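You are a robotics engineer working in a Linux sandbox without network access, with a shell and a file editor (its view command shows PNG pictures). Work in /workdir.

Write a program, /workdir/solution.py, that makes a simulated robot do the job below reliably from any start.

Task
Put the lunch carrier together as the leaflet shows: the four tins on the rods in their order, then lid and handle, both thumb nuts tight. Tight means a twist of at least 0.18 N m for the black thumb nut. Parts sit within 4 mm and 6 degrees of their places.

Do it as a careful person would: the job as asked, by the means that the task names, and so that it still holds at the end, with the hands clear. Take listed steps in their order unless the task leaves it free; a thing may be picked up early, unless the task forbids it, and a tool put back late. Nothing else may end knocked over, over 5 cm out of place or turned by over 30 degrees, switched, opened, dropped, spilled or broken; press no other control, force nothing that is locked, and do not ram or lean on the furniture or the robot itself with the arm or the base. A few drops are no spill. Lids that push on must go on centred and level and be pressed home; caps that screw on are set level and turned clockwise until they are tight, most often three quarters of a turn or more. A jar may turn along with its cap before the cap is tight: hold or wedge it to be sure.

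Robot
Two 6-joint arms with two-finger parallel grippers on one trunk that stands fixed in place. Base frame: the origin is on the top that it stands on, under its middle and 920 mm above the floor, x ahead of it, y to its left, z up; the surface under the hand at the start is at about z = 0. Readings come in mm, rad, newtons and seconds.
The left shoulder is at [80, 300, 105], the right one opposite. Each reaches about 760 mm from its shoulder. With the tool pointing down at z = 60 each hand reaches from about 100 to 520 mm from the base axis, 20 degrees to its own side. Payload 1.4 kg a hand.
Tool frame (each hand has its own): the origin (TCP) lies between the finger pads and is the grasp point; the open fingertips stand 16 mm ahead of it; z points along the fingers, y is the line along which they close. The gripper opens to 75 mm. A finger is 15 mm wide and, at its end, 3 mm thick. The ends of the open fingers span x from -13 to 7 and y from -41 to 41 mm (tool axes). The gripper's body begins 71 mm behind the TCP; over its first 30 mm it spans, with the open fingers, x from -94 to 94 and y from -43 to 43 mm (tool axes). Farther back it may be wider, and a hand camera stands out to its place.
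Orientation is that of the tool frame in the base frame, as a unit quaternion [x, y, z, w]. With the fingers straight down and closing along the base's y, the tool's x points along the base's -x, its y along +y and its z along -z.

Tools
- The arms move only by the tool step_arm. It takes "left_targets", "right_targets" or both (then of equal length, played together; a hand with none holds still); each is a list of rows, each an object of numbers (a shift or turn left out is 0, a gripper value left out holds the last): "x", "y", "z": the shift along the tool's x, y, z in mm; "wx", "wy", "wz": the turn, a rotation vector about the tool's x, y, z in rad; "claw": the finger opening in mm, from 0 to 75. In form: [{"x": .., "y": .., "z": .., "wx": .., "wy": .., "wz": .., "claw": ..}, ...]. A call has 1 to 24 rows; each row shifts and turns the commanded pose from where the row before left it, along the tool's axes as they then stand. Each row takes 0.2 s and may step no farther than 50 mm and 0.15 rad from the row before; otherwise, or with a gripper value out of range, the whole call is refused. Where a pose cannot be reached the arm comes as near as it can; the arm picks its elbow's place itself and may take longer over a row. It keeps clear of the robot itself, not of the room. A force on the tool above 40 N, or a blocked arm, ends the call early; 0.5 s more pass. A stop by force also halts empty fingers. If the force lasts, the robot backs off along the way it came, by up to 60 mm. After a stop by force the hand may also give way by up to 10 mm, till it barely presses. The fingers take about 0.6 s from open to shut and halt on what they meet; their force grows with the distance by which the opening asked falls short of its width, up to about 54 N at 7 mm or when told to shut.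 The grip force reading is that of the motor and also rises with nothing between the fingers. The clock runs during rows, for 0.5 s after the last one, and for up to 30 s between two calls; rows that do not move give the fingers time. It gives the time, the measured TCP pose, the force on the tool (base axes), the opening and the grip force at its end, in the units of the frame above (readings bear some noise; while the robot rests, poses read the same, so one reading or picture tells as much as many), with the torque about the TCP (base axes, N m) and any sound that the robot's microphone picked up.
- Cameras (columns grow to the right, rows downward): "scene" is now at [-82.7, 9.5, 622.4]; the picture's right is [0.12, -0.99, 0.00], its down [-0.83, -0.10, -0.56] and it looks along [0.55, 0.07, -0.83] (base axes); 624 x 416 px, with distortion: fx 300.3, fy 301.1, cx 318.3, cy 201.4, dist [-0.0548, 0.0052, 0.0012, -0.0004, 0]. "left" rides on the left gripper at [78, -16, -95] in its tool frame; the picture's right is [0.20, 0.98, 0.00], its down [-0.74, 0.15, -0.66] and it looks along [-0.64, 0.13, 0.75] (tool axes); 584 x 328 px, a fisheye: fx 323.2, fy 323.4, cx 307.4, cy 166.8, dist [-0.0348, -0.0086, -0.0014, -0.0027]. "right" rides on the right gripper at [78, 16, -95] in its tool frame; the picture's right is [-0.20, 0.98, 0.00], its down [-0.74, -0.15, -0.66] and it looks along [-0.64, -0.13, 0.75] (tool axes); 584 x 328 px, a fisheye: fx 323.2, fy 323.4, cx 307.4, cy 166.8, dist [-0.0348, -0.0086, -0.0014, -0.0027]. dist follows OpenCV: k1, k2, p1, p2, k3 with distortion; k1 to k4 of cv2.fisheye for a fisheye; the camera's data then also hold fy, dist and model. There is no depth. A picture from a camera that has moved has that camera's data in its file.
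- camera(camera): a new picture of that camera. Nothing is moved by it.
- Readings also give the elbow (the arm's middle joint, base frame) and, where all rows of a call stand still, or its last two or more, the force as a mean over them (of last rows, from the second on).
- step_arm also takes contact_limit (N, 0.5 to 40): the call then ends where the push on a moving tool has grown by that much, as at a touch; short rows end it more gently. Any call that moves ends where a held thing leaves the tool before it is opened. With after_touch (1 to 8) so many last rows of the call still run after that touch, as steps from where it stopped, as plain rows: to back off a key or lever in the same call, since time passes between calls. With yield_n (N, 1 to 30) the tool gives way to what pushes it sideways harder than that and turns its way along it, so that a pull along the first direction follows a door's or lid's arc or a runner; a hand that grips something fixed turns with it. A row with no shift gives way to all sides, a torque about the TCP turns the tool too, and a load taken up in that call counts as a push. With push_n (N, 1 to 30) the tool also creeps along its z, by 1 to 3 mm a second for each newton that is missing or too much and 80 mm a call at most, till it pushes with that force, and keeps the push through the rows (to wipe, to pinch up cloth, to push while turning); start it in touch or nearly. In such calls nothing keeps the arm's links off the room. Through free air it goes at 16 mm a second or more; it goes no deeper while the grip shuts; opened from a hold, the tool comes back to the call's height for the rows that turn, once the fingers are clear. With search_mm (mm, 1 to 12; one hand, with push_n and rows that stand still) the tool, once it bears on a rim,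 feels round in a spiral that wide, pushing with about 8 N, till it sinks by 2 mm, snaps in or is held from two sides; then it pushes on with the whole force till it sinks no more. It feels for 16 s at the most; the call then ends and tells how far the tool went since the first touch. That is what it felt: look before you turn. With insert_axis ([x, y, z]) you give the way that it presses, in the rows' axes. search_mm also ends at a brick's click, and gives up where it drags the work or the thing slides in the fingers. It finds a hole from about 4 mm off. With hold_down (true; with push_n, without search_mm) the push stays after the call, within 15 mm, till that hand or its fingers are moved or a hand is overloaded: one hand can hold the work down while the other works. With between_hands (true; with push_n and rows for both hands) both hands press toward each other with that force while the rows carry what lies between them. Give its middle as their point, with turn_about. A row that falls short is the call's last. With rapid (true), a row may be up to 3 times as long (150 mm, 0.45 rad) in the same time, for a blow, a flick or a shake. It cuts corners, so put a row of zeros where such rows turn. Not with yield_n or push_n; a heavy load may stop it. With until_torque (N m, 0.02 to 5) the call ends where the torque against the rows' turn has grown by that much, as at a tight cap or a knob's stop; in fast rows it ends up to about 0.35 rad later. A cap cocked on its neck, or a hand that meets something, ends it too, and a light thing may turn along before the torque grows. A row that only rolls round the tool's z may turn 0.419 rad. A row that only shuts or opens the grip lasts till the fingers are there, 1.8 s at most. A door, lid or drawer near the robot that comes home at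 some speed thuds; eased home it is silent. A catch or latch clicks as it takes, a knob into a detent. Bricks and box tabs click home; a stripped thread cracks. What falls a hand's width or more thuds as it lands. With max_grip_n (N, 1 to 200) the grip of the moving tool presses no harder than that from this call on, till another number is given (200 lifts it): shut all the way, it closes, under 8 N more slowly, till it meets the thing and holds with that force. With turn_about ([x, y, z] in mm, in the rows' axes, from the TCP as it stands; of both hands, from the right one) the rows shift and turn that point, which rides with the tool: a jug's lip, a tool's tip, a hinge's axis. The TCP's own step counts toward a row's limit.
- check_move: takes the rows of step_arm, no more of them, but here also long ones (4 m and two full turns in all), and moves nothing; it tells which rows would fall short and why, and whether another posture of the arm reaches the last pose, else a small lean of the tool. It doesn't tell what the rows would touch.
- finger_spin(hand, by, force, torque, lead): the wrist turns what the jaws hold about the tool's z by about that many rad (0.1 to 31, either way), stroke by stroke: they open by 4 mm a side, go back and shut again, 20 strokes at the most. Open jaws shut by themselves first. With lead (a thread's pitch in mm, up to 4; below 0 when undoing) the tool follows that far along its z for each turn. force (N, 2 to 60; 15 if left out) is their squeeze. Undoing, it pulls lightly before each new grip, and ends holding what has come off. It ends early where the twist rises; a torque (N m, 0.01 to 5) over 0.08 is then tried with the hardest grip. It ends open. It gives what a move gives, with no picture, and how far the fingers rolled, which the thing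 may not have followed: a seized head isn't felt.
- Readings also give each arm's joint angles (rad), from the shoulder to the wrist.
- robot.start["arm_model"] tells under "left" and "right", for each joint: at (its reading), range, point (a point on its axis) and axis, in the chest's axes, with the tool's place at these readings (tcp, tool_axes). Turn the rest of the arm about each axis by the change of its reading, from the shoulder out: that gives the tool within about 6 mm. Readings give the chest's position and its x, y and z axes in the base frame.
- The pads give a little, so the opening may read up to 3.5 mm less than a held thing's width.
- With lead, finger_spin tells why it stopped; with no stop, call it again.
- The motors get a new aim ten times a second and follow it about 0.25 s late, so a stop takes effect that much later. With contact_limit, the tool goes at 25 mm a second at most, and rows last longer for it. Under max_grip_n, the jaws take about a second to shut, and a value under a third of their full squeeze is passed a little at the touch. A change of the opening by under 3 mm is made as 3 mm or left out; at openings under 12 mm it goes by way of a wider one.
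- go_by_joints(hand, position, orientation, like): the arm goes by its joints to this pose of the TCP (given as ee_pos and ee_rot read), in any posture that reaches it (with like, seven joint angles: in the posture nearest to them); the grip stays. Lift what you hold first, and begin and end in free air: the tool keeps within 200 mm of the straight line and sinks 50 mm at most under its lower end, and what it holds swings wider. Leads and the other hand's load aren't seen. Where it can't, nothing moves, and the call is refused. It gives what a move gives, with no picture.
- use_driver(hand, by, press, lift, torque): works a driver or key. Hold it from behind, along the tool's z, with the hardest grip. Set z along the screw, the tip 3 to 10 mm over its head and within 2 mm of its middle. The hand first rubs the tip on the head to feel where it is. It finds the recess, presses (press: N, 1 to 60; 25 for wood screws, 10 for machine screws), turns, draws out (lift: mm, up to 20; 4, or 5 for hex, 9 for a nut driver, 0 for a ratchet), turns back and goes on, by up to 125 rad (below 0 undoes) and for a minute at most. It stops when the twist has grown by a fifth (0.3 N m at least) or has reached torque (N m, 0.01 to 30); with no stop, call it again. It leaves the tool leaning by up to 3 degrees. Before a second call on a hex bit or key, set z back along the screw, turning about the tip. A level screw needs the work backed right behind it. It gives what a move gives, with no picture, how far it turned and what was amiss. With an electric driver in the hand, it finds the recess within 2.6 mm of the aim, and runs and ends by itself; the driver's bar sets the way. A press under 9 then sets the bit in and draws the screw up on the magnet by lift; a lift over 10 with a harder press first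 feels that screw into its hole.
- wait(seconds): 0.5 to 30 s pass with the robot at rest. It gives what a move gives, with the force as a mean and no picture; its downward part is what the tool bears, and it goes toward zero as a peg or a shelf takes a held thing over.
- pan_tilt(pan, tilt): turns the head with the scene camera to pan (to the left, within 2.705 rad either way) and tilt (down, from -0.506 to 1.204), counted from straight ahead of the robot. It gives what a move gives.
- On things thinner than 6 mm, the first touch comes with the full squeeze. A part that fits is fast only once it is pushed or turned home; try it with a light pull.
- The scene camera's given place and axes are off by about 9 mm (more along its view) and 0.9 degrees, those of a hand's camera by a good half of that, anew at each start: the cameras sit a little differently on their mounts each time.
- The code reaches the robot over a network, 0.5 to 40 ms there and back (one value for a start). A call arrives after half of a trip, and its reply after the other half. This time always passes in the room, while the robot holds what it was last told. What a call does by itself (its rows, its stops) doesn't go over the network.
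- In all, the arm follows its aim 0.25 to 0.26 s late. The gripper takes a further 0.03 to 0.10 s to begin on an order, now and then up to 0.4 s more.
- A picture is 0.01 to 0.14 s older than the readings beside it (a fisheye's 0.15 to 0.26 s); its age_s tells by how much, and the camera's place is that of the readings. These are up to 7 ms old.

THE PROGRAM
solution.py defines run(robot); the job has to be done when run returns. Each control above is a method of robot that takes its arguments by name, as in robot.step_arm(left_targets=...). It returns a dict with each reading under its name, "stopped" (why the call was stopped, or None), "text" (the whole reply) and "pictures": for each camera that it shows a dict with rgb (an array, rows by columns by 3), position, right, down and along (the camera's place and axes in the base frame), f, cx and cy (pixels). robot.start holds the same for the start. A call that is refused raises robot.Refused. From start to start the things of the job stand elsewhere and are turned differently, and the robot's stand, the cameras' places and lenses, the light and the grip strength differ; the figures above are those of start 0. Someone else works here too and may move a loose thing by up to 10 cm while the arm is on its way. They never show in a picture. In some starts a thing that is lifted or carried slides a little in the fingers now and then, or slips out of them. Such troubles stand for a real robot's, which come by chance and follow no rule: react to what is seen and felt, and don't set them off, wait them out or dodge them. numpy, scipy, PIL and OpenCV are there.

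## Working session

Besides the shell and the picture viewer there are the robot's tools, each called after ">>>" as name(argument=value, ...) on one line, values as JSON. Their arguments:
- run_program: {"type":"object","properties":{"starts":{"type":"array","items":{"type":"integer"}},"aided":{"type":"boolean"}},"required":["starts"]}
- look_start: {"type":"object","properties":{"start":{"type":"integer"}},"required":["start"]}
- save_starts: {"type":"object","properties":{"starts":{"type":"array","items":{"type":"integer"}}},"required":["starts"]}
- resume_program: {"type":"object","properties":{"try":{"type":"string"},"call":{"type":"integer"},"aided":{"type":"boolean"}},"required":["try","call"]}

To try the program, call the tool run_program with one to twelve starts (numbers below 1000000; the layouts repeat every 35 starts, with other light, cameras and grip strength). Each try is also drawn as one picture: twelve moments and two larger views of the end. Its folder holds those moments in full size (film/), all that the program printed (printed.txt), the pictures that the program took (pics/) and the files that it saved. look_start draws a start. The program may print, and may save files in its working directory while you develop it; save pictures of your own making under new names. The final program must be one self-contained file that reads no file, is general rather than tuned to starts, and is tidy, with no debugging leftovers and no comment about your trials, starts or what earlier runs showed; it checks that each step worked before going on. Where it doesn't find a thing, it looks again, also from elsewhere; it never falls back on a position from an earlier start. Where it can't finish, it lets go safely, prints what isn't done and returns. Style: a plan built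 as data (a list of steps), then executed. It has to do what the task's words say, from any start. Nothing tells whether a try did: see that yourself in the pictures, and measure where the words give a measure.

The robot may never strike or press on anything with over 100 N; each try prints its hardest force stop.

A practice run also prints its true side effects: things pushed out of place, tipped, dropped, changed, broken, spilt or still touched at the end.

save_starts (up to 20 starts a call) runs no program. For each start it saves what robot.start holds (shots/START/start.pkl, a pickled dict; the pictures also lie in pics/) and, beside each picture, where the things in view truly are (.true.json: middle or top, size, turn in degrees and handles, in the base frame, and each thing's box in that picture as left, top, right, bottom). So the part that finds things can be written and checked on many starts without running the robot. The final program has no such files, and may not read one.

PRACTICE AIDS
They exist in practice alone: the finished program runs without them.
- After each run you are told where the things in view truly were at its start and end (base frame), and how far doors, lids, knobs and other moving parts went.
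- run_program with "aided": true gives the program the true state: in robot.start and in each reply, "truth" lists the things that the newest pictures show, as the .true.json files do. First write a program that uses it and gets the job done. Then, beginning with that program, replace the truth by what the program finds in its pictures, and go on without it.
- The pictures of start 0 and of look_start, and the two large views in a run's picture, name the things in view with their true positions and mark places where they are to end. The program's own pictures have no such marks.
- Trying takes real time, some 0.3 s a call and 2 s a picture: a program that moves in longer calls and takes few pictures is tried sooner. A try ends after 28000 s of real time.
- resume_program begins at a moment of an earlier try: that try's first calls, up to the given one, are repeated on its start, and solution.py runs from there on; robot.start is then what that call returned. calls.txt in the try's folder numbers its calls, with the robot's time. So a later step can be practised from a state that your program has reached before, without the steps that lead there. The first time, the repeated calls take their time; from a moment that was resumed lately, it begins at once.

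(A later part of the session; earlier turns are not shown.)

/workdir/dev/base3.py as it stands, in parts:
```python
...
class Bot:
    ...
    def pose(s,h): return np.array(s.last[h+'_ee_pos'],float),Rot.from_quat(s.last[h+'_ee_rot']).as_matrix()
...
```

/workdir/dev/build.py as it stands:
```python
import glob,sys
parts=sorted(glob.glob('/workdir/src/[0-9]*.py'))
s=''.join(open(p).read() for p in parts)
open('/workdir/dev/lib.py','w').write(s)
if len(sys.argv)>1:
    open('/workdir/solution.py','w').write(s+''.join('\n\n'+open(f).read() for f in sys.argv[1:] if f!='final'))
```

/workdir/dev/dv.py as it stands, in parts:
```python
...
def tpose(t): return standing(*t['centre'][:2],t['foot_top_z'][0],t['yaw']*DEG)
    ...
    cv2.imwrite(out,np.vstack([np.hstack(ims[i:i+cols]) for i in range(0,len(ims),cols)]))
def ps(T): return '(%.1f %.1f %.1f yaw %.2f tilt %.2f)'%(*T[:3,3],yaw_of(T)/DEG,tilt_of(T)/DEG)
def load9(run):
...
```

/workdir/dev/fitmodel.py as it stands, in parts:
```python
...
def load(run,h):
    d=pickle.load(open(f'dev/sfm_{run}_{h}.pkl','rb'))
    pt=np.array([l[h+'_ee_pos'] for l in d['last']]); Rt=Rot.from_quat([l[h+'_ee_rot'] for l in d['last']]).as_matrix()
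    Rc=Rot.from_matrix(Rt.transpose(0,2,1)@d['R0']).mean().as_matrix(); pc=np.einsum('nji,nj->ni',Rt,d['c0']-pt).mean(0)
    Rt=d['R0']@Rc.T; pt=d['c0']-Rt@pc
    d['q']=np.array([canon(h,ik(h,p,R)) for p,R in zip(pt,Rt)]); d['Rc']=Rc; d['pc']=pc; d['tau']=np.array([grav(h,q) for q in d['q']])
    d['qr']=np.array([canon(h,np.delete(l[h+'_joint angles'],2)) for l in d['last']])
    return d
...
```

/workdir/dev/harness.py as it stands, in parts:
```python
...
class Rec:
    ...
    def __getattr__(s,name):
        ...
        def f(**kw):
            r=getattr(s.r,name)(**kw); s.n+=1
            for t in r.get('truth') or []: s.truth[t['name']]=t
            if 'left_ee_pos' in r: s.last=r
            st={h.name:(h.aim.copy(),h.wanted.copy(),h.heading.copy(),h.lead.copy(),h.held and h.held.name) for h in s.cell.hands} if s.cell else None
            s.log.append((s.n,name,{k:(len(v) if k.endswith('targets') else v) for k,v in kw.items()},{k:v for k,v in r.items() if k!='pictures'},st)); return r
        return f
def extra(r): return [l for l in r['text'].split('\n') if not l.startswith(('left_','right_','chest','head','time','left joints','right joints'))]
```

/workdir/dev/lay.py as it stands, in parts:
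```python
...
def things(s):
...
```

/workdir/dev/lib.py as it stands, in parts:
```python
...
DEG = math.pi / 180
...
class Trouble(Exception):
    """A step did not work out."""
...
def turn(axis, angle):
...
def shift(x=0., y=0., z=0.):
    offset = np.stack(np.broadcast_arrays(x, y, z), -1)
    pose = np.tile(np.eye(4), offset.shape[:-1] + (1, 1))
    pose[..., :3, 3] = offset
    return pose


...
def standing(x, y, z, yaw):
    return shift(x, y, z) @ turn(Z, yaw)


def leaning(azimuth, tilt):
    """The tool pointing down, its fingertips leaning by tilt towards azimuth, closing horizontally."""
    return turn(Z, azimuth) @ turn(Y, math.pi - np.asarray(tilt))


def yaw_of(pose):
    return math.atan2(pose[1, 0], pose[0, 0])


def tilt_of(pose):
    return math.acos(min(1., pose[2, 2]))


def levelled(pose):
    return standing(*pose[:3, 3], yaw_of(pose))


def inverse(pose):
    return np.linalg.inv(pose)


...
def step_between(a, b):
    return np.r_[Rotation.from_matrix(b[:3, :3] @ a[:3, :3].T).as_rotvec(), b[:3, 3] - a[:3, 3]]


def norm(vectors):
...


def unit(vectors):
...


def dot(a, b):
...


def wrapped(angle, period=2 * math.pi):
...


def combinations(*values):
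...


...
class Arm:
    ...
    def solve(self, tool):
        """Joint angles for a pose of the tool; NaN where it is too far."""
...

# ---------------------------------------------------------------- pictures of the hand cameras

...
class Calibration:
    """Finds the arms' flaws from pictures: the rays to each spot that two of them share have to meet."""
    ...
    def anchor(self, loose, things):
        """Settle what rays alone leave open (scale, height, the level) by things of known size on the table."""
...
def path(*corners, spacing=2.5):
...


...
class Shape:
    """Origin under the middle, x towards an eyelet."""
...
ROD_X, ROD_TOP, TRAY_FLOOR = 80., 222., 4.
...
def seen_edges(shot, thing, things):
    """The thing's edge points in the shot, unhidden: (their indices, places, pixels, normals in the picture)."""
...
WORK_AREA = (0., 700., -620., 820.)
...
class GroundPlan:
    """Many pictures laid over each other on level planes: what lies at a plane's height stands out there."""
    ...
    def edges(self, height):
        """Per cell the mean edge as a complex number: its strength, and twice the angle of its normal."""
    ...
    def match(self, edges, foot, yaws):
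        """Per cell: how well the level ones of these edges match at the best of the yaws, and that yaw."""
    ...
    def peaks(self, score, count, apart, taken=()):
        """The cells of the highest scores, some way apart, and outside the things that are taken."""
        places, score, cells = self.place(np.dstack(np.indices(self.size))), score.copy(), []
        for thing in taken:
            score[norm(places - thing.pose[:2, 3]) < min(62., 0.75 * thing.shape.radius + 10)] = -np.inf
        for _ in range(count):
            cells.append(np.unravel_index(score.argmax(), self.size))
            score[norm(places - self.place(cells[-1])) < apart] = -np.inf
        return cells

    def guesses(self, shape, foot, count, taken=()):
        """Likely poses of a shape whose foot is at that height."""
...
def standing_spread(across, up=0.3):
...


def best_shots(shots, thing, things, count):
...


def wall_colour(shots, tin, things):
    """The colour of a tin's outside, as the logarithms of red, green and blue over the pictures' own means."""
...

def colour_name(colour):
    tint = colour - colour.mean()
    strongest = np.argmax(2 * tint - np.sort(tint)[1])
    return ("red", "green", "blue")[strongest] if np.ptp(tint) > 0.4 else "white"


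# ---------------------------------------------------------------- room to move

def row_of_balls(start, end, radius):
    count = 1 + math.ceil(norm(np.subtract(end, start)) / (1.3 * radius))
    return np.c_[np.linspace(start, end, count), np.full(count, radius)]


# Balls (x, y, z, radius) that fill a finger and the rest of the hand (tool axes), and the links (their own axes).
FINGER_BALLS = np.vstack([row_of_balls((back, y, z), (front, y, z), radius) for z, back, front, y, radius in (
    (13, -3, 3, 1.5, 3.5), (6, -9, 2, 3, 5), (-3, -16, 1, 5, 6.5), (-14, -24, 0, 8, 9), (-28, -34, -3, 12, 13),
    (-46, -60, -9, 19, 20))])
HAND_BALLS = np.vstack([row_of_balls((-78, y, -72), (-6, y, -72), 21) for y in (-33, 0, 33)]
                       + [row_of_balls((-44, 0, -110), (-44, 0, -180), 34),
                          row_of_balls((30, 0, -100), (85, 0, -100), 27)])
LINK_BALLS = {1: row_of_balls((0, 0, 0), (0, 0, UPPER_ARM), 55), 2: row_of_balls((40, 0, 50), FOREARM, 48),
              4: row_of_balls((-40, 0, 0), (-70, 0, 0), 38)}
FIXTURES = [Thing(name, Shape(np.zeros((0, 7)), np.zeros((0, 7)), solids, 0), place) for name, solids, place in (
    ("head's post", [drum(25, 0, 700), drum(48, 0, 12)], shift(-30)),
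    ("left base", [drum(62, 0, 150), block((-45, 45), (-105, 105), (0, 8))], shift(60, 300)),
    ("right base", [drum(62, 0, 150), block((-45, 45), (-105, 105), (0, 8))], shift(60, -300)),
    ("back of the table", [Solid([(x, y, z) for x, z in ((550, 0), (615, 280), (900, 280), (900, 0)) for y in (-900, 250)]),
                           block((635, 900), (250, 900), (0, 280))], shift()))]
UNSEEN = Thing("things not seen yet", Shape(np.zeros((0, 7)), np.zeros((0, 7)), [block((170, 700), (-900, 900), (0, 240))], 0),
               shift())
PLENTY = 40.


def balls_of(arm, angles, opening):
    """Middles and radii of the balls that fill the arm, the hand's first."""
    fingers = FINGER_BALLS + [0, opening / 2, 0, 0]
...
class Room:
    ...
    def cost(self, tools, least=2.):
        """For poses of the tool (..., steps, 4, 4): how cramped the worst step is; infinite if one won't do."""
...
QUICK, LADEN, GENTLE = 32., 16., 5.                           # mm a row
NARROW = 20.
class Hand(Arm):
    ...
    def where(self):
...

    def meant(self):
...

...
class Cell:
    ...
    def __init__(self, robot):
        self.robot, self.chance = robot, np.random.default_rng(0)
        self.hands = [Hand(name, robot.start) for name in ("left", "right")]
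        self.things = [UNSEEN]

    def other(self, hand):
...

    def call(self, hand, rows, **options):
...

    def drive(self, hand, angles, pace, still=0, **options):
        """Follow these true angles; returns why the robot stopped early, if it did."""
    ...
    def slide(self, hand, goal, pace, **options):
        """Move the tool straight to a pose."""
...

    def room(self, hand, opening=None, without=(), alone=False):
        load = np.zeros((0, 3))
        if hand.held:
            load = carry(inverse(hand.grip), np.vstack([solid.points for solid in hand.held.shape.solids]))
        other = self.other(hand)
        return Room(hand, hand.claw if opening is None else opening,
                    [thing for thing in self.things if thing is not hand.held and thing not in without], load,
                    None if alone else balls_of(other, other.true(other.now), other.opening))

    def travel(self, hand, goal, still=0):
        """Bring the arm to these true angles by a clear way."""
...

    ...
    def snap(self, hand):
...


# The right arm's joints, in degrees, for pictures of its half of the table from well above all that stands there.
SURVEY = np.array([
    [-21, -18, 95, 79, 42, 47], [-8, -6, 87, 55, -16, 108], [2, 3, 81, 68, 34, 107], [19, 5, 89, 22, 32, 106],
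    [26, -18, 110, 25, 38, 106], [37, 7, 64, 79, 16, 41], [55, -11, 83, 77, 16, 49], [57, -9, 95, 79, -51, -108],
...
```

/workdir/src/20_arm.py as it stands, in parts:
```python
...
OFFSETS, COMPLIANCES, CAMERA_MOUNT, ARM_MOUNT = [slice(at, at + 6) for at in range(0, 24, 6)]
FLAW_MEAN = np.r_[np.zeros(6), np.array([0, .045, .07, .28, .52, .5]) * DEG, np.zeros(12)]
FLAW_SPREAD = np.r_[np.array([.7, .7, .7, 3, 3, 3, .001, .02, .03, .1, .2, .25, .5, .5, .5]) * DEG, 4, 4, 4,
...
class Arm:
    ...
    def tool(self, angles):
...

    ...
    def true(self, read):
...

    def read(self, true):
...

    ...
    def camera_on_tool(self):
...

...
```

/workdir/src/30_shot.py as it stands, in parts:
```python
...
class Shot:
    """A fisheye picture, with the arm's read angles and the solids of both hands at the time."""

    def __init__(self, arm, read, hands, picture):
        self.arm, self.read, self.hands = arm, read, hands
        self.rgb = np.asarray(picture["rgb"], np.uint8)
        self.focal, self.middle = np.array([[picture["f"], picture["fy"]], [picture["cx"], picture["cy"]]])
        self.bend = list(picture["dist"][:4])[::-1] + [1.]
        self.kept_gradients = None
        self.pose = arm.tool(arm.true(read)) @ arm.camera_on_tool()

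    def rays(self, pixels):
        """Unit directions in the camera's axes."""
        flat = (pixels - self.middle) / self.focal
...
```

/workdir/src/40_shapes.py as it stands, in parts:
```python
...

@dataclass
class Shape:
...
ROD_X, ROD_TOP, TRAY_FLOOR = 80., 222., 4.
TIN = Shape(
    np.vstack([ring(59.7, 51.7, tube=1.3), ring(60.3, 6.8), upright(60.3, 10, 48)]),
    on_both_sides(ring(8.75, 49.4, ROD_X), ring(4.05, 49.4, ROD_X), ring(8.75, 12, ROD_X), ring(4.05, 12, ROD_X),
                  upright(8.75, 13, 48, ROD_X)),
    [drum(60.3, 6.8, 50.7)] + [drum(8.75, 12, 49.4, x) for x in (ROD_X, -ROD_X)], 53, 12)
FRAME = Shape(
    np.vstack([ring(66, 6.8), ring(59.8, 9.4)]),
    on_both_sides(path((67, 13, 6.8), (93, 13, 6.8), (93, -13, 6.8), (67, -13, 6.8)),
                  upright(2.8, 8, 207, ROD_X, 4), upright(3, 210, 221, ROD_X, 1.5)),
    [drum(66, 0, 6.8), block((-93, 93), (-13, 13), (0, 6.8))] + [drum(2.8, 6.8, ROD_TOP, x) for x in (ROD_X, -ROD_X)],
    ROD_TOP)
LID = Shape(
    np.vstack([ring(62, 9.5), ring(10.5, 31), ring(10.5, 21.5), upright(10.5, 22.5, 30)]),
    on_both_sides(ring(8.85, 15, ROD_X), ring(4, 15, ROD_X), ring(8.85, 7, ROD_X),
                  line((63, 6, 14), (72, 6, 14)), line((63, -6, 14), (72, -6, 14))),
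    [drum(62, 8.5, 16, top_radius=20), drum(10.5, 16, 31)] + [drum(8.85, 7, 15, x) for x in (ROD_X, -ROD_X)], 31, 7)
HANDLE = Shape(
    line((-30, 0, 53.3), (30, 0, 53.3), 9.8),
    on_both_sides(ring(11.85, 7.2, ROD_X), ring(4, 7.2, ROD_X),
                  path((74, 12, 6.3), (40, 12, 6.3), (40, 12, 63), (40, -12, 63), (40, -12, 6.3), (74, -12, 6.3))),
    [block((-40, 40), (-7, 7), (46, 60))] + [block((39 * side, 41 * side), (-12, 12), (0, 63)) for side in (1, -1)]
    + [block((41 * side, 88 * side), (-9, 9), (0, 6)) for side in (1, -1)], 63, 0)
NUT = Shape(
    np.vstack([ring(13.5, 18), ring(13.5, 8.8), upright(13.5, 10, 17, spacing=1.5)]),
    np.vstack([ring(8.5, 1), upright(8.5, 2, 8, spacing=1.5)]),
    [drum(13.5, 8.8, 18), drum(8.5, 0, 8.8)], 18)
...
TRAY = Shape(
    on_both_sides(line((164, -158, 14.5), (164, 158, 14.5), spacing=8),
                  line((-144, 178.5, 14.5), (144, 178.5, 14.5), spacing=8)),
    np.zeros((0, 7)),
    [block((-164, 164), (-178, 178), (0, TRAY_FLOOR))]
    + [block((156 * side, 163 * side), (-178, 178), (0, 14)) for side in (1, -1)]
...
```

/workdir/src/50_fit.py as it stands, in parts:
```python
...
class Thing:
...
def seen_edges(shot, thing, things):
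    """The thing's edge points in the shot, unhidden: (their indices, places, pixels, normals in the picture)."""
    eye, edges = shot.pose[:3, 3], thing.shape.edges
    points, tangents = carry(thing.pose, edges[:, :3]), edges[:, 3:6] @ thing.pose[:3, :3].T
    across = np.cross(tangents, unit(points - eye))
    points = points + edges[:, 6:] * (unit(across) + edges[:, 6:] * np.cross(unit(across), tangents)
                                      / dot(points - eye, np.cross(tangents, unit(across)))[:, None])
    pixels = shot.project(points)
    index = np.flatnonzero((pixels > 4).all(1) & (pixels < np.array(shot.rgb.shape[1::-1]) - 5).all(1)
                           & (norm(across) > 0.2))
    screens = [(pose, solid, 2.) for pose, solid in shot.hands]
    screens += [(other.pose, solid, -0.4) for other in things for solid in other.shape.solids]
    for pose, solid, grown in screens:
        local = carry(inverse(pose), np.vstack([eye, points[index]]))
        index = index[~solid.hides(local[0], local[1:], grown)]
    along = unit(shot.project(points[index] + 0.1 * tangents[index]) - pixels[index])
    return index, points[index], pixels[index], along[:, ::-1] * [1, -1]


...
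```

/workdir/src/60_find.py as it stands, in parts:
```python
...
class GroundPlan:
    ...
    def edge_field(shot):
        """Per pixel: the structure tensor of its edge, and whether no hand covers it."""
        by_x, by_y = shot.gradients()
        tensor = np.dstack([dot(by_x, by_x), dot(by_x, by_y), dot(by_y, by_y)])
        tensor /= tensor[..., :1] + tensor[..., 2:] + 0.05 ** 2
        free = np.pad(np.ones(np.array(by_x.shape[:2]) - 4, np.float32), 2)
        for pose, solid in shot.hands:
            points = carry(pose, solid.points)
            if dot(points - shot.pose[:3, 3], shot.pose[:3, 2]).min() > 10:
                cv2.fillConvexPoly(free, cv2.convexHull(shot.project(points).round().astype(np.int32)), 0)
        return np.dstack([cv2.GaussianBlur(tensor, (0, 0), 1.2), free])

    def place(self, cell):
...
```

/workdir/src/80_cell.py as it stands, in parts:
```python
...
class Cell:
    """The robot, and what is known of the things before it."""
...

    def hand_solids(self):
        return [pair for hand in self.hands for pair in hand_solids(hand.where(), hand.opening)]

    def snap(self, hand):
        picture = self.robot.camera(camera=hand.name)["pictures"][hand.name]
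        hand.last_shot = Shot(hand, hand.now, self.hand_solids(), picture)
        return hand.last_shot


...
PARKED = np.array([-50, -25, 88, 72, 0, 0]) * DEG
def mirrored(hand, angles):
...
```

```bash
cd /workdir && python3 - <<'EOF'
p='src/30_shot.py'; s=open(p).read()
s=s.replace('''    """A fisheye picture, with the arm's read angles and the solids of both hands at the time."""

    def __init__(self, arm, read, hands, picture):
        self.arm, self.read, self.hands = arm, read, hands
''','''    """A fisheye picture by one arm, with the read angles and openings of both: {arm: (angles, opening)}."""

    def __init__(self, arm, postures, picture):
        self.arm, self.postures, self.read = arm, postures, postures[arm][0]
''').replace('''        self.pose = arm.tool(arm.true(read)) @ arm.camera_on_tool()
''','''        self.pose = arm.tool(arm.true(self.read)) @ arm.camera_on_tool()

    def hands(self):
        """(pose, solid) for the fingers and palms that may hide something."""
        own = self.pose @ inverse(self.arm.camera_on_tool())
        return [pair for arm, (read, opening) in self.postures.items()
                for pair in hand_solids(own if arm is self.arm else arm.tool(arm.true(read)), opening)]
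''')
open(p,'w').write(s)
for p in ('src/50_fit.py','src/60_find.py'):
    s=open(p).read().replace('in shot.hands]','in shot.hands()]').replace('in shot.hands:','in shot.hands():'); open(p,'w').write(s)
p='src/80_cell.py'; s=open(p).read()
a=s.index('    def hand_solids(self)'); b=s.index('    def snap')
s=s[:a]+s[b:]
s=s.replace('Shot(hand, hand.now, self.hand_solids(), picture)','Shot(hand, {each: (each.now, each.opening) for each in self.hands}, picture)')
open(p,'w').write(s)
p='src/20_arm.py'; s=open(p).read()
s=s.replace("FLAW_MEAN = np.r_[np.zeros(6), np.array([0, .045, .07, .28, .52, .5]) * DEG, np.zeros(12)]","FLAW_MEAN = np.r_[np.array([0, .2, -.4, 0, 0, 0, 0, .045, .06, .27, .5, .5]) * DEG, np.zeros(7), -.75 * DEG, 0, 0, 0, 2]")
open(p,'w').write(s)
EOF
cat > src/85_grips.py <<'EOF'


# ---------------------------------------------------------------- choosing grips and places

@dataclass
class Grips:
    """Poses of the tool in a thing's own axes, the opening to come with, and what it reads when the thing is held."""
    poses: np.ndarray
    opening: float
    width: tuple


def rim_grips():
    lug, side, ahead, tilt = combinations([0, math.pi], [1, -1], np.arange(55, 96, 10) * DEG, np.array([33, 39, 45]) * DEG)
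    return turn(Z, lug - side * ahead) @ shift(59.5, 0, 47) @ leaning(side * math.pi / 2, tilt)


def knob_grips(height):
    azimuth, tilt = combinations(np.arange(0, 360, 15) * DEG, np.array([28, 34, 40]) * DEG)
    return shift(z=height) @ leaning(azimuth, tilt) @ shift(z=-9)


def bar_grips():
    end, around, along = combinations([0, math.pi], np.arange(-40, 41, 10) * DEG, np.arange(0, 41, 10) * DEG)
    return turn(Z, end) @ shift(z=53.3) @ turn(X, around) @ leaning(0, along) @ shift(z=-4)


GRIPS = {TIN: Grips(rim_grips(), 22, (1.2, 8)), LID: Grips(knob_grips(26.5), 40, (15, 24)),
         HANDLE: Grips(bar_grips(), 40, (14, 23)), NUT: Grips(knob_grips(13.5), 44, (21, 30))}
STAND_OFF, LIFT, HOVER = 55., 45., 25.


def grip_steps(tools, lift=LIFT):
    """The tool at a grip, on its way there along the fingers, and above it."""
    return np.stack([tools @ shift(z=-back) for back in (0, STAND_OFF / 2, STAND_OFF)]
                    + [shift(z=up) @ tools for up in np.linspace(0, lift, 2 + int(lift // 35))[1:]], -3)


def grip_cost(cell, hand, thing, poses, grips, lift=LIFT):
    """[pose, grip]: how awkward it is for the hand to take or leave the thing there."""
    room = cell.room(hand, GRIPS[thing.shape].opening, [thing], alone=True)
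    room.load = room.load[:0]
    tools = poses[:, None] @ grips
    return room.cost(grip_steps(tools, lift)) + (np.arccos(-tools[..., 2, 2]) / DEG - 30) ** 2 / 4
EOF
sed -i 's/^@dataclass$/@dataclass(eq=False)/' src/40_shapes.py; python3 dev/build.py
cat > dev/world.py <<'EOF'
from dv import *
import lay
SH={'tin':TIN,'frame':FRAME,'lid':LID,'handle':HANDLE,'tray':TRAY}
class Dummy:
    def __init__(s): s.start=pickle.load(open('shots/0/start.pkl','rb'))
D=Dummy()
def world(s):
    cell=Cell(D); cell.things=[]; N={}
    for k,t in lay.things(s).items():
        kind=k.split()[-1]; sh=NUT if 'nut' in kind else SH.get(kind)
        if sh: n=k.split()[0] if kind in('tin','tray') else kind; N[n]=Thing(n,sh,tpose(t)); cell.things.append(N[n])
    for h in cell.hands: h.now=h.wanted=h.aim=h.read(mirrored(h,PARKED))
    return cell,N
EOF
cat > dev/t10.py <<'EOF'
from world import *
SEAT={'blue':6.8,'white':52.8,'red':98.8,'green':144.8,'lid':190,'handle':205,'nut0':212,'nut1':212}
f=lambda c:'  - ' if not np.isfinite(c) else '%4d'%c
for s in range(35):
    cell,N=world(s); F=N['frame'].pose; out=[]; t0=time.time()
    for n,z in SEAT.items():
        t=N[n]; G=GRIPS[t.shape].poses
        if 'nut' in n: goals=F@shift(80 if n=='nut0' else -80,0,z)@turn(Z,np.zeros(1))
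        else: goals=F@shift(z=z)@turn(Z,np.array([0,math.pi]))
        r=[]
        for h in cell.hands:
            pick=grip_cost(cell,h,t,t.pose[None],G)[0]; place=grip_cost(cell,h,t,goals,G,ROD_TOP+HOVER-z-t.shape.eyelet_bottom).min(0)
            if 'nut' in n: place=np.tile(place.reshape(-1,3).min(0),24)
            r.append(((pick+place).min(),place.min()))
        out.append(f(r[0][0])+f(r[0][1])+f(r[1][1])); t.pose=goals[0]
    print('%2d'%s,'%3d %3d %4d'%(*F[:2,3],wrapped(yaw_of(F),math.pi)/DEG),'|'.join(out),'%.1f'%(time.time()-t0))
EOF
python3 dev/t10.py
```

```text
 0 407 195   31  336   5  - | 716   5  - |  20   2  - |  22   2  - |  -  160  - |  76  51  - |  -   -   - |1043 362  -  0.2
 1 359 202  -85  566  24  - |  59  25  - |  49  20  - |  17  14  - | 734 160  - | 672 103  - |  -   -   - |1309 629  -  0.2
 2 397  87  -90   61  20 168| 280  20 168| 164  20 167|  11   9 166|  -  160  - |  -   80 207|  -   -  332|1055 369  -  0.2
 3 400  87   29  400  20 524|  -   20 524|  49  20 473|  28  19 220|  -  160  - | 619  84 309|1114 421 255|  -   -   -  0.2
 4 422 159   -3  377   4  - | 134   4  - |  25   4  - |  40   2  - |  -  160  - |  85  25  - |  -   -   - | 898 239  -  0.2
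 5 355  94   -5  338   2  60| 434   2  60|  41   2  60|   4   2  60|  -  160 537| 560  33 172|  -   -   - | 995 282 556 0.2
 6 420  72  -16  607  22 338| 458  22 338|  52  20 338|  40  20 338|  -  160  - | 232  25 240| 894 234  - |  -   -   -  0.2
 7 406 222   40  341   5  - | 514   5  - |  21   2  - |   4   2  - |  -  160  - |  99  77  - |  -   -   - |1044 364  -  0.2
 8 358 242  -39  324   2  - |  20   2  - | 172   2  - |   4   2  - | 487 160  - |  64  33  - |1045 365  - |  -   -   -  0.2
 9 395 152   70  240 152  - | 187  56  - |  -   56  - | 112  56  - |  -  160  - | 986 144  - |  -   -  370|  -   -   -  0.2
10 345 215   85   -   66  - | 132  65  - | 636  48  - |  56  35  - | 766 160  - |  -  166  - |  -   -   - |  -   -   -  0.2
11 396  92   88  113  20 225| 507  20 225|  47  20 223|  13  11 223|  -  160  - |  -   81 227|  -   -  316|1094 414  -  0.2
12 347 106   11  335   4  73|  -    4  73| 252   2  72|   4   2  71|  -  160  - | 296  48 168|  -   -   - |1043 362 310 0.2
13 412 109   -5  351   8  - | 354   8  - |  34   8  - |  40   5  - |  -  160  - | 558  25 294|  -   -   - | 954 255  -  0.2
14 354  83   85  115  20  58| 155  20  58| 351  20  56|   4   2  56|  -  160 263|  -   80 133|  -   -  290|1104 407  -  0.2
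15 346 119    7  333   2 115| 645   2 115|  36   2 115|   4   2 115|  -  160  - | 562  33 186|  -   -   - |1044 362 370 0.2
16 403  74  -83   84  20 117| 191  20 117|  49  20 117|  20  17 117|  -  160  - |  -   80 189|  -   -  385|1059 362  -  0.2
17 413 123   -9  342  11  - | 190  11  - |  46  11  - |   4   2  - |  -  160  - | 111  25 349|  -   -   - | 895 235  -  0.2
18 295  42  -90   18   2  20|  -    2  20|  41   2  20|   4   2  20|  -  160 160|  -   40  33|1170 362  - |  -   -  284 0.3
19 288 254    0  425  63  - | 117  64  - |  77  52  - |  50  30  - |  -  200  - | 144 114  - |  -   -   - |  -   -   -  0.2
20 285 223  -13  432  52  - |  90  52  - |  67  35  - |  41  21  - |1073 185  - | 105  80  - |  -   -   - |  -   -   -  0.2
21 437 118   -4  402  24  - | 724  20  - | 352  20  - |  40  20  - |  -  160  - | 412  33 441|  -   -   - | 947 245  -  0.2
22 375 124   -1  333   2  - | 288   2  - | 106   2  - |   4   2  - |  -  160  - |  81  33 283|  -   -   - | 937 278 658 0.2
23 438  47  -79  116  20 174|  -   20 174|  -   20 174|  40  20 174|  -  181  - |  -   80 234|1068 297  - |  -   -  633 0.2
24 432 107  -88  165  20  - | 330  20  - | 113  20  - |  40  20  - |  -  160  - |  -   84 340|  -   -  940|1085 404  -  0.2
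25 415 161   20  341   5  - |  -    5  - |  20   2  - |   4   2  - |  -  160  - | 306  34  - | 978 297  - |  -   -   -  0.2
26 343  71  -76   56   2  31| 240   2  31| 333   2  31|   4   2  31|  -  160 189|  -   33 109|  -   -  362|1019 290  -  0.2
27 336  95    7  390   4  56|  -    4  56|  21   2  56|   4   2  56|  -  160 248| 178  48 168|1043 362 362|  -   -   -  0.2
28 401 122  -13  338   7  - | 199   7  - |  47   7  - |   4   2  - |  -  160  - | 401  25 325|  -   -   - | 894 234  -  0.2
29 352 190  -80   -   35  - | 187  35  - | 359  21  - |   4   2  - |  -  160  - |  -  102 674|  -   -   - |1249 568  -  0.2
30 385  96  -90   74  20 154|  -   20 154| 352  20 152|   4   2 151|  -  160  - |1112  80 203|  -   -  310|1136 382  -  0.2
31 406 149   89  452  20  - | 146  20  - | 376  20  - |  28  20  - |  -  160  - | 791 102 706|1248 568  - |  -   -   -  0.2
32 378  61  -15  340   8  56|  -    8  56|  28   8  56|   5   3  56|  -  160 253| 501  25 169|  -   -   - | 999 248 577 0.2
33 391 105  -27  305  24  - | 207  20  - | 188  20  - |   4   2  - |  -  160  - | 180  25 299|  -   -   - | 898 234  -  0.2
34 354 215  -90   -   46  - |  69  47  - | 226  31  - |  40  20  - | 628 160  - | 794 128  - |  -   -   - |  -   -   -  0.2
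```

```bash
cd /workdir && df -h . | tail -1 && python3 - <<'EOF'
p='src/60_find.py'; s=open(p).read()
a=s.index('def colour_name')
s=s[:a]+'''def colour_name(colour):
    return ("red", "green", "blue")[colour.argmax()] if np.ptp(colour) > 0.17 else "white"


def recognised(thing):
    body, ends = thing.support
    return body > 0.7 if thing.shape is TRAY else body > 0.45 and ends > 0.3 and body + ends > 0.9


def identify(plan, thing, feet, known):
    """Put the thing where the pictures show its shape best, away from the known things; False if nowhere."""
    taken = [other for other in known if (other.shape is TRAY) == (thing.shape is TRAY)]
    rivals = []
    for foot in feet:
        for pose in plan.guesses(thing.shape, foot, 12 if thing.shape is NUT else 6, taken):
            rival = Thing(thing.name, thing.shape, pose)
            shots = best_shots(plan.shots, rival, known + [rival], 8)
            if shots:
                fit(shots, {rival: standing_spread(3)}, known + [rival], (6, 3))
            if recognised(rival) and (thing.shape is not TIN
                                      or thing.name.startswith(colour_name(wall_colour(shots, rival, known + [rival])))):
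                rivals.append(rival)
    if rivals:
        thing.pose = max(rivals, key=lambda rival: sum(rival.support)).pose
    return bool(rivals)


def tin_rims(shots):
    """Four round stand-ins for the tins, found while the cameras' heights are still unsure."""
    plan, rim = GroundPlan(shots, WORK_AREA), TIN.body[TIN.body[:, 2] > 50]
    score = np.max([plan.match(rim, foot, [0])[0] for foot in range(-12, 21, 4)], 0)
    shape = Shape(TIN.body, TIN.ends[:0], TIN.solids[:1], TIN.height)
    return [Thing("tin", shape, standing(*plan.place(cell), TRAY_FLOOR, 0)) for cell in plan.peaks(score, 4, 100)
            if score[cell] > 0.45 * score.max()]
'''
s=s.replace("score[norm(places - thing.pose[:2, 3]) < min(62., 0.75 * thing.shape.radius + 10)] = -np.inf","score[norm(places - thing.pose[:2, 3]) < (22 if thing.shape is HANDLE else 0.6 * thing.shape.radius + 10)] = -np.inf")
open(p,'w').write(s)
p='src/80_cell.py'; s=open(p).read()
s=s[:s.index("\n\n# The right arm's joints")]
s=s.replace("        self.things = [UNSEEN]\n","        self.things, self.stack = [UNSEEN], []\n")
s=s.replace('''    def room(self, hand''','''    def settle(self, hand, goal, within=0.8):
        """Come to rest at a pose: what friction and load leave missing is added to the aim."""
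        for _ in range(5):
            stopped = self.slide(hand, goal, GENTLE, still=1)
            if stopped or norm(step_between(hand.where(), goal) * [60, 60, 60, 1, 1, 1]) < within:
                return stopped
            miss = hand.wanted - hand.now
            hand.lead = np.clip(hand.lead + miss, -2.5 * DEG, 2.5 * DEG)
            hand.heading = np.where(np.abs(miss) > 0.1 * DEG, np.sign(miss), hand.heading)
        return None

    def set_claw(self, hand, opening):
        hand.claw = opening
        self.call(hand, [{"claw": float(opening)}, {"x": 0.}])

    def room(self, hand''')
open(p,'w').write(s)
p='src/85_grips.py'; s=open(p).read()
s=s.replace("np.arange(55, 96, 10) * DEG, np.array([33, 39, 45]) * DEG","np.arange(35, 146, 10) * DEG, np.array([33, 40, 47]) * DEG")
open(p,'w').write(s)
EOF
cat > src/82_look.py <<'EOF'


# ---------------------------------------------------------------- looking around

# The right arm's joints, in degrees, for pictures of its half of the table from well above all that stands there.
SURVEY = np.array([
    [-21, -18, 95, 79, 42, 47], [-8, -6, 87, 55, -16, 108], [2, 3, 81, 68, 34, 107], [19, 5, 89, 22, 32, 106],
    [26, -18, 110, 25, 38, 106], [37, 7, 64, 79, 16, 41], [55, -11, 83, 77, 16, 49], [57, -9, 95, 79, -51, -108],
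    [-29, -2, 84, 74, -25, -105], [-31, 7, 67, 73, 16, 49], [-31, 4, 80, 68, 41, 108], [-56, 15, 65, 68, 28, 103],
    [-60, -1, 86, 79, 48, 100], [-57, -10, 86, 71, 25, 43]]) * DEG
PARKED = np.array([-50, -25, 88, 72, 0, 0]) * DEG
PARTS = [("blue tin", TIN), ("white tin", TIN), ("red tin", TIN), ("green tin", TIN), ("lid", LID), ("frame", FRAME),
         ("handle", HANDLE), ("first nut", NUT), ("second nut", NUT)]


def mirrored(hand, angles):
    return hand.true(angles * [hand.side, 1, 1, 1, hand.side, hand.side])


def park(cell, hand):
    if norm(hand.true(hand.wanted) - mirrored(hand, PARKED)) > 0.1:
        cell.travel(hand, mirrored(hand, PARKED))


def rise(cell):
    """Take both hands straight up out of whatever stands around them, leaning only as the wrists need."""
    for hand in cell.hands:
        x, y, z = hand.where()[:3, 3]
        outward = math.atan2(y - hand.base[1, 3], x - hand.base[0, 3])
        heights = np.linspace(z, 310, 20)[1:]
        tools = shift(x, y, heights) @ leaning(outward, np.interp(heights, [140, 180, 220, 310], [2, 9, 22, 42]) * DEG)
        stopped = cell.drive(hand, hand.solve(tools), LADEN)
        if stopped:
            raise Trouble("the %s hand could not rise: %s" % (hand.name, stopped))
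        hand.claw = NARROW


def survey_shots(cell, scatter):
    """Pictures of the whole table; scatter (rad) makes the views differ from earlier ones."""
    shots = []
    for hand in cell.hands:
        if hand.held:
            continue
        hand.claw = NARROW
        for angles in SURVEY:
            tries = np.array([mirrored(hand, angles + cell.chance.normal(0, scatter + 0.005 * k, 6)) for k in range(30)])
            fine = np.isfinite(cell.room(hand).cost(hand.tool(tries)[:, None], least=18))
            if fine.any():
                cell.travel(hand, tries[fine.argmax()], still=3)
                shots.append(cell.snap(hand))
        park(cell, hand)
    return shots


def survey(cell):
    """Calibrate the arms, and find the parts and the trays."""
    rise(cell)
    for attempt in range(3):
        shots = survey_shots(cell, 0.05 * attempt)
        calibration = Calibration(cell.hands, shots)
        rims = tin_rims(shots)
        calibration.anchor({rim: standing_spread(8) for rim in rims}, rims)
        plan, known, missing = GroundPlan(shots, WORK_AREA), [], []
        for name, shape in PARTS + [("tray", TRAY)] * 2:
            thing = Thing(name, shape, np.eye(4))
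            found = identify(plan, thing, [0 if shape in (FRAME, TRAY) else TRAY_FLOOR], known)
            (known if found else missing).append(thing)
        if not missing:
            calibration.anchor({thing: standing_spread(2) for thing in known}, known)
            for thing in known:
                thing.pose = levelled(thing.pose)
            cell.things, cell.stack = known, [thing for thing in known if thing.shape is FRAME]
            return
    raise Trouble("not found: " + ", ".join(thing.name for thing in missing))


def viewpoint(cell, hand, targets, focus, earlier, distances=(150, 260)):
    """True angles from which the hand's camera sees much of the targets' ends, from another side than earlier."""
    count, draw = 6000, cell.chance.uniform
    outward = math.atan2(*(focus - hand.base[:3, 3])[1::-1])
    tools = leaning(outward + draw(-1.3, 1.3, count), draw(0.1, 1.3, count)) @ turn(Z, draw(-2, 2, count))
    cameras = tools @ hand.camera_on_tool()
    rays = (cameras[:, :3, :3] @ unit(np.c_[draw(-0.5, 0.5, count), draw(-0.3, 0.1, count), np.ones(count)])[..., None])[..., 0]
    tools[:, :3, 3] = focus - draw(*distances, (count, 1)) * rays - cameras[:, :3, 3]
    tools = tools[(hand.room(hand.solve(tools)) > 4 * DEG) & (rays[:, 2] < 0.1)][:900]
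    tools = tools[np.isfinite(cell.room(hand).cost(tools[:, None], least=22))][:70]
    if not len(tools):
        raise Trouble("the %s hand finds no place to look from" % hand.name)
    shot, worth = copy.copy(hand.last_shot), []
    shot.postures = {each: (each.now, each.opening) for each in cell.hands}
    things = [thing for thing in cell.things if thing.shape is not TRAY and norm(thing.pose[:2, 3] - focus[:2]) < 200]
    for tool in tools:
        shot.pose, seen = tool @ hand.camera_on_tool(), 0.
        for thing in targets:
            index, points = seen_edges(shot, thing, things)[:2]
            weight = (index >= len(thing.shape.body)) * np.exp(-(norm(points - focus) / 130) ** 4)
            weight *= 200 / norm(points - shot.pose[:3, 3])
            seen += sum(math.sqrt(weight[side * thing.shape.edges[index, 0] > 0].sum()) for side in (1, -1))
        way = unit(focus - shot.pose[:3, 3])
        alike = [dot(way, unit(focus - before.pose[:3, 3])) for before in earlier]
        worth.append(seen * np.prod([1 - 0.9 * max(cos, 0) ** 4 for cos in alike]))
    return hand.solve(tools[np.argmax(worth)])


def views_of(cell, hand, targets, focus, count):
    """Pictures of the targets from several sides, and the angles they were taken at."""
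    shots, stations, hand.claw = [], [], NARROW
    for _ in range(count):
        stations.append(viewpoint(cell, hand, targets, focus, shots))
        cell.travel(hand, stations[-1], still=3)
        shots.append(cell.snap(hand))
    return shots, stations
EOF
cat > src/88_skills.py <<'EOF'


# ---------------------------------------------------------------- taking and leaving things

def look_at_grip(cell, hand, thing, shots):
    """One more picture of a standing thing; its pose is then as this hand's newest picture has it."""
    shots.append(cell.snap(hand))
    before = shots[-1].pose
    fit(shots, {thing: np.r_[[0.3 * DEG] * 2, 0.06, 5, 5, 1.5]}, cell.things, (14, 9, 5, 3, 2))
    thing.pose = before @ inverse(shots[-1].pose) @ thing.pose
    return thing.support[0] > 0.4


def holds(hand, thing):
    low, high = GRIPS[thing.shape].width
    return low < hand.opening < high


def pick(cell, hand, thing, grip):
    hand.claw = GRIPS[thing.shape].opening
    cell.travel(hand, hand.solve(thing.pose @ grip @ shift(z=-STAND_OFF)), still=3)
    shots = []
    for back in (STAND_OFF / 2, 0):
        if not look_at_grip(cell, hand, thing, shots):
            raise Trouble("the %s is not where it was" % thing.name)
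        stopped = cell.slide(hand, thing.pose @ grip @ shift(z=-back), GENTLE, still=2, contact_limit=14)
        if stopped:
            raise Trouble("the hand met something on its way to the %s" % thing.name)
    cell.settle(hand, thing.pose @ grip, 1.5)
    cell.set_claw(hand, 0)
    if not holds(hand, thing):
        raise Trouble("the fingers missed the %s" % thing.name)
    hand.held, hand.grip = thing, inverse(thing.pose) @ hand.where()
    cell.slide(hand, shift(z=LIFT) @ hand.meant(), 8, still=1)
    if not holds(hand, thing):
        raise Trouble("the %s slipped out" % thing.name)
    cell.settle(hand, hand.meant(), 2.5)
EOF
cat > dev/wrap.py <<'EOF'
import sys, os, pickle, time, traceback, copy, json
sys.path.insert(0,'/workdir/dev')
import lib
from lib import *
np.set_printoptions(precision=2,suppress=True,linewidth=200)
def ps(T): return '(%.1f %.1f %.1f yaw %.2f tilt %.2f)'%(*T[:3,3],yaw_of(T)/DEG,tilt_of(T)/DEG)
SHAPES={n:getattr(lib,n) for n in ('TIN','FRAME','LID','HANDLE','NUT','TRAY','UNSEEN')}
class Pk(pickle.Pickler):
    def persistent_id(s,o):
        for n,v in SHAPES.items():
            if o is v: return n
        if isinstance(o,Rec): return 'ROBOT'
class Un(pickle.Unpickler):
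    def persistent_load(s,n): return SHAPES.get(n)
def dump(o,f):
    with open(f,'wb') as h: Pk(h).dump(o)
def load(f):
    with open(f,'rb') as h: return Un(h).load()
def extra(r): return [l for l in r['text'].split('\n') if not l.startswith(('left_','right_','chest','head','time','left joints','right joints'))]
class Rec:
    def __init__(s,robot,n=0): s.r=robot; s.start=robot.start; s.Refused=robot.Refused; s.n=n; s.log=[]; s.cell=None; s.truth={}; s.last=robot.start; s.fits=[]; s.t0=time.time()
    def __getattr__(s,name):
        if name.startswith('__'): raise AttributeError(name)
        def f(**kw):
            r=getattr(s.r,name)(**kw); s.n+=1
            for t in r.get('truth') or []: s.truth[t['name']]=t
            if 'left_ee_pos' in r:
                s.last=r
                if extra(r): print('   [%d]'%s.n,extra(r))
            st={h.name:(h.aim.copy(),h.wanted.copy(),h.heading.copy(),h.lead.copy(),h.held and h.held.name) for h in s.cell.hands} if s.cell else None
            s.log.append((s.n,name,{k:(len(v) if k.endswith('targets') else v) for k,v in kw.items()},{k:v for k,v in r.items() if k not in('pictures','text')},st)); return r
        return f
    def ck(s,tag=''):
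        for h in s.cell.hands:
            if h.last_shot: h.last_shot.kept_gradients=None
        dump(s.cell,f'ck_{s.n}.pkl'); print('== checkpoint',s.n,tag,'t=%.0f real=%.0f'%(s.last['time_s'],time.time()-s.t0))
def begin(robot,resume=None):
    R=Rec(robot)
    if resume: R.n=resume[1]; cell=load('/workdir/runs/%s/ck_%d.pkl'%resume); cell.robot=R
    else: cell=Cell(R)
    R.cell=cell; fit0=lib.fit
    def fit(shots,loose,things,*a,**kw):
        if not cell.stack or len(shots)>7: return fit0(shots,loose,things,*a,**kw)
        b=copy.copy(things); S=[copy.copy(x) for x in shots]; TT=[copy.copy(t) for t in things]; P=[t.pose for t in loose]
        for x in S: x.kept_gradients=None
        fit0(shots,loose,things,*a,**kw)
        R.fits.append(dict(n=R.n,shots=S,things=TT,loose={TT[things.index(t)]:v for t,v in loose.items()},args=a,kw=kw,after=[t.pose for t in loose],cams=[x.pose for x in shots],support=[t.support for t in loose]))
        for t,p in zip(loose,P): d=step_between(p,t.pose); print('   fit#%d [%d] %s %s moved'%(len(R.fits)-1,R.n,t.name,ps(t.pose)),d[:3]/DEG,d[3:],'sup %.2f %.2f'%t.support)
    lib.fit=fit
    return R,cell
def finish(R): dump(dict(log=R.log,fits=R.fits),'log.pkl'); print(' '*2100)
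def named(cell,n): return [t for t in cell.things if t.name==n][0]
def state(R,h,tag=''): print('  ',tag,'[%d]'%R.n,'miss',step_between(h.meant(),h.where())*[1/DEG,1/DEG,1/DEG,1,1,1],'F',R.last[h.name+'_force'],'T',R.last[h.name+'_torque'],'open',h.opening,'lead',h.lead/DEG)
def main(robot,body,resume=None):
    R,cell=begin(robot,resume)
    try: body(R,cell)
    except Exception: traceback.print_exc(file=sys.stdout)
    finish(R)
EOF
cat > solution.py <<'EOF'
import sys; sys.path.insert(0,'/workdir/dev')
from wrap import *
def body(R,cell):
    survey(cell); R.ck('survey')
    for t in cell.things: print(t.name,ps(t.pose))
    h,o=cell.hands; t=named(cell,'blue tin'); F=cell.stack[0]; G=GRIPS[TIN].poses
    seats=shift(z=6.8)@turn(Z,np.array([0,math.pi]))
    c=grip_cost(cell,h,t,t.pose[None],G)+grip_cost(cell,h,t,F.pose@seats,G,ROD_TOP+HOVER-18.8); k,g=np.unravel_index(c.argmin(),c.shape); print('cost',c.min(),k,g)
    pick(cell,h,t,G[g]); state(R,h,'picked'); R.ck('picked')
    goal=lambda z:F.pose@shift(z=z-6.8)@seats[k]@h.grip
    cell.travel(h,h.solve(goal(210+HOVER)),still=2); state(R,h,'hover'); cell.settle(h,h.meant(),1.5); state(R,h,'settled')
    S,st=views_of(cell,o,[t,F],F.pose[:3,3]+[0,0,235],4); S.append(cell.snap(h))
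    lib.fit(S,{t:np.r_[[3*DEG]*3,4,4,4],F:standing_spread(3,1)},cell.things,(16,10,6,4,3,2)); h.grip=inverse(t.pose)@h.where(); cell.extra=(k,st); R.ck('measured')
def run(robot): main(robot,body)
EOF
python3 dev/build.py
```

```text
/dev/vda        252G  2.9G   79G   4% /
```

>>> run_program(starts=[3,5], aided=true)

```text
start 3: the program ran to its end; ended at 170 s after 69 calls; force stops 0; side effects: lc bean is still touched; picture: runs/010_start3/film.png
truly, at the start (base frame, mm): lunch carrier frame middle [400.0, 87.0, 111.0], turned -151.0 degrees; blue bean tin middle [486.0, 464.0, 30.0], turned -100.0 degrees; white rice tin middle [312.0, -276.0, 30.0], turned -93.0 degrees; red stew tin middle [274.0, 504.0, 30.0], turned -103.0 degrees; green salad tin middle [355.0, 356.0, 30.0], turned -101.0 degrees; lunch carrier lid middle [492.0, -277.0, 20.0], turned -87.0 degrees; carrying handle middle [478.0, -112.0, 36.0], turned 0.0 degrees; black thumb nut middle [338.0, -98.0, 13.0], turned 90.0 degrees; black thumb nut middle [288.0, -156.0, 13.0], turned 90.0 degrees; carrier parts tray middle [412.0, -217.0, 7.0], turned -90.0 degrees; food tin tray middle [367.0, 420.0, 7.0], turned -101.0 degrees; leaflet middle [736.0, -169.0, 133.0], turned -85.0 degrees
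truly, at the end (base frame, mm): lunch carrier frame middle [400.0, 87.0, 111.0], turned -151.0 degrees; blue bean tin middle [486.0, 464.0, 30.0], turned -100.0 degrees; white rice tin middle [312.0, -276.0, 30.0], turned -93.0 degrees; red stew tin middle [274.0, 504.0, 30.0], turned -103.0 degrees; green salad tin middle [355.0, 356.0, 30.0], turned -101.0 degrees; lunch carrier lid middle [492.0, -277.0, 20.0], turned -87.0 degrees; carrying handle middle [478.0, -112.0, 36.0], turned 0.0 degrees; black thumb nut middle [338.0, -98.0, 13.0], turned 90.0 degrees; black thumb nut middle [288.0, -156.0, 13.0], turned 90.0 degrees; food tin tray middle [367.0, 420.0, 7.0], turned -101.0 degrees; clay jar middle [700.0, 757.0, 108.0], turned 90.0 degrees
 "/workdir/dev/wrap.py", line 56, in main
    try: body(R,cell)
         ~~~~^^^^^^^^
  File "solution.py", line 9, in body
    pick(cell,h,t,G[g]); state(R,h,'picked'); R.ck('picked')
    ~~~~^^^^^^^^^^^^^^^
  File "/workdir/dev/lib.py", line 1190, in pick
    raise Trouble("the hand met something on its way to the %s" % thing.name)
lib.Trouble: the hand met something on its way to the blue tin

start 5: the program ran to its end; ended at 171 s after 69 calls; force stops 0; side effects: lc bean is still touched; picture: runs/010_start5/film.png
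truly, at the start (base frame, mm): lunch carrier frame middle [355.0, 94.0, 111.0], turned -6.0 degrees; blue bean tin middle [500.0, 483.0, 30.0], turned -84.0 degrees; white rice tin middle [271.0, -277.0, 30.0], turned -102.0 degrees; red stew tin middle [284.0, 464.0, 30.0], turned -87.0 degrees; green salad tin middle [403.0, 344.0, 30.0], turned -85.0 degrees; lunch carrier lid middle [448.0, -306.0, 20.0], turned -96.0 degrees; carrying handle middle [460.0, -141.0, 36.0], turned -9.0 degrees; black thumb nut middle [324.0, -105.0, 13.0], turned 81.0 degrees; black thumb nut middle [265.0, -154.0, 13.0], turned 81.0 degrees; carrier parts tray middle [379.0, -234.0, 7.0], turned -99.0 degrees; food tin tray middle [398.0, 409.0, 7.0], turned -85.0 degrees; leaflet middle [780.0, -171.0, 133.0], turned -92.0 degrees
truly, at the end (base frame, mm): lunch carrier frame middle [355.0, 94.0, 111.0], turned -6.0 degrees; blue bean tin middle [500.0, 483.0, 30.0], turned -84.0 degrees; white rice tin middle [271.0, -277.0, 30.0], turned -102.0 degrees; red stew tin middle [284.0, 464.0, 30.0], turned -87.0 degrees; green salad tin middle [403.0, 344.0, 30.0], turned -85.0 degrees; lunch carrier lid middle [448.0, -306.0, 20.0], turned -96.0 degrees; carrying handle middle [460.0, -141.0, 36.0], turned -9.0 degrees; black thumb nut middle [324.0, -105.0, 13.0], turned 81.0 degrees; black thumb nut middle [265.0, -154.0, 13.0], turned 81.0 degrees; food tin tray middle [398.0, 409.0, 7.0], turned -85.0 degrees; clay jar middle [700.0, 757.0, 108.0], turned 90.0 degrees; carrier parts tray middle [379.0, -234.0, 7.0], turned -99.0 degrees
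 "/workdir/dev/wrap.py", line 56, in main
    try: body(R,cell)
         ~~~~^^^^^^^^
  File "solution.py", line 9, in body
    pick(cell,h,t,G[g]); state(R,h,'picked'); R.ck('picked')
    ~~~~^^^^^^^^^^^^^^^
  File "/workdir/dev/lib.py", line 1190, in pick
    raise Trouble("the hand met something on its way to the %s" % thing.name)
lib.Trouble: the hand met something on its way to the blue tin
```

```bash
cd /workdir && for r in runs/010*; do echo $r; cut -c1-220 $r/printed.txt | grep -v '^ *$'; done
```

```text
runs/010_start3
== checkpoint 64 survey t=132 real=168
blue tin (494.6 458.4 3.9 yaw 79.75 tilt 0.00)
white tin (312.4 -282.1 3.9 yaw 86.24 tilt 0.00)
red tin (282.3 501.4 4.3 yaw 76.19 tilt 0.00)
green tin (362.2 352.1 3.9 yaw 78.33 tilt 0.00)
lid (492.9 -285.1 3.7 yaw 92.07 tilt 0.00)
frame (404.7 81.6 0.1 yaw 28.36 tilt 0.00)
handle (480.2 -119.1 3.9 yaw 179.11 tilt 0.00)
first nut (340.4 -103.4 4.1 yaw 0.00 tilt 0.00)
second nut (289.3 -160.8 4.2 yaw 0.00 tilt 0.00)
tray (375.5 417.0 0.5 yaw 78.53 tilt 0.00)
tray (413.4 -222.5 -0.2 yaw 89.11 tilt 0.00)
cost 463.92694511825425 0 42
   fit#0 [66] blue tin (501.2 459.1 3.1 yaw 78.06 tilt 0.23) moved [ 0.18 -0.14 -1.69] [ 6.59  0.77 -0.86] sup 0.52 0.00
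   fit#1 [68] blue tin (501.6 459.4 2.8 yaw 78.58 tilt 0.73) moved [ 0.29 -0.39  0.52] [ 0.14  0.25 -0.07] sup 0.53 0.32
   [69] ["stopped in row 7 (left hand): the force on the tool changed by as much as was asked; the commanded pose now lies on the row's line, as far along as the tool got"]
Traceback (most recent call last):
  File "/workdir/dev/wrap.py", line 56, in main
    try: body(R,cell)
         ~~~~^^^^^^^^
  File "solution.py", line 9, in body
    pick(cell,h,t,G[g]); state(R,h,'picked'); R.ck('picked')
    ~~~~^^^^^^^^^^^^^^^
  File "/workdir/dev/lib.py", line 1190, in pick
    raise Trouble("the hand met something on its way to the %s" % thing.name)
lib.Trouble: the hand met something on its way to the blue tin
runs/010_start5
== checkpoint 64 survey t=132 real=173
blue tin (517.0 472.4 3.8 yaw 95.37 tilt 0.00)
white tin (274.1 -285.5 4.0 yaw 77.03 tilt 0.00)
red tin (300.9 456.8 4.4 yaw 91.83 tilt 0.00)
green tin (418.1 334.7 3.9 yaw 93.80 tilt 0.00)
lid (451.4 -317.7 3.9 yaw 82.79 tilt 0.00)
frame (365.3 84.6 0.2 yaw 172.73 tilt 0.00)
handle (465.8 -152.2 4.0 yaw 169.76 tilt 0.00)
first nut (330.3 -114.2 4.1 yaw 0.00 tilt 0.00)
second nut (270.6 -162.6 4.1 yaw 0.00 tilt 0.00)
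tray (382.9 -243.4 0.1 yaw 79.75 tilt 0.00)
tray (413.3 400.6 0.4 yaw 93.92 tilt 0.00)
cost 404.57062137553254 1 48
   fit#0 [66] blue tin (516.4 472.5 5.3 yaw 95.46 tilt 0.18) moved [ 0.16 -0.08  0.09] [-0.53  0.06  1.41] sup 0.65 0.53
   fit#1 [68] blue tin (516.0 473.0 5.5 yaw 95.38 tilt 0.23) moved [-0.01  0.01 -0.08] [-0.43  0.38 -0.31] sup 0.64 0.45
   [69] ["stopped in row 8 (left hand): the force on the tool changed by as much as was asked; the commanded pose now lies on the row's line, as far along as the tool got"]
Traceback (most recent call last):
  File "/workdir/dev/wrap.py", line 56, in main
    try: body(R,cell)
         ~~~~^^^^^^^^
  File "solution.py", line 9, in body
    pick(cell,h,t,G[g]); state(R,h,'picked'); R.ck('picked')
    ~~~~^^^^^^^^^^^^^^^
  File "/workdir/dev/lib.py", line 1190, in pick
    raise Trouble("the hand met something on its way to the %s" % thing.name)
lib.Trouble: the hand met something on its way to the blue tin
```

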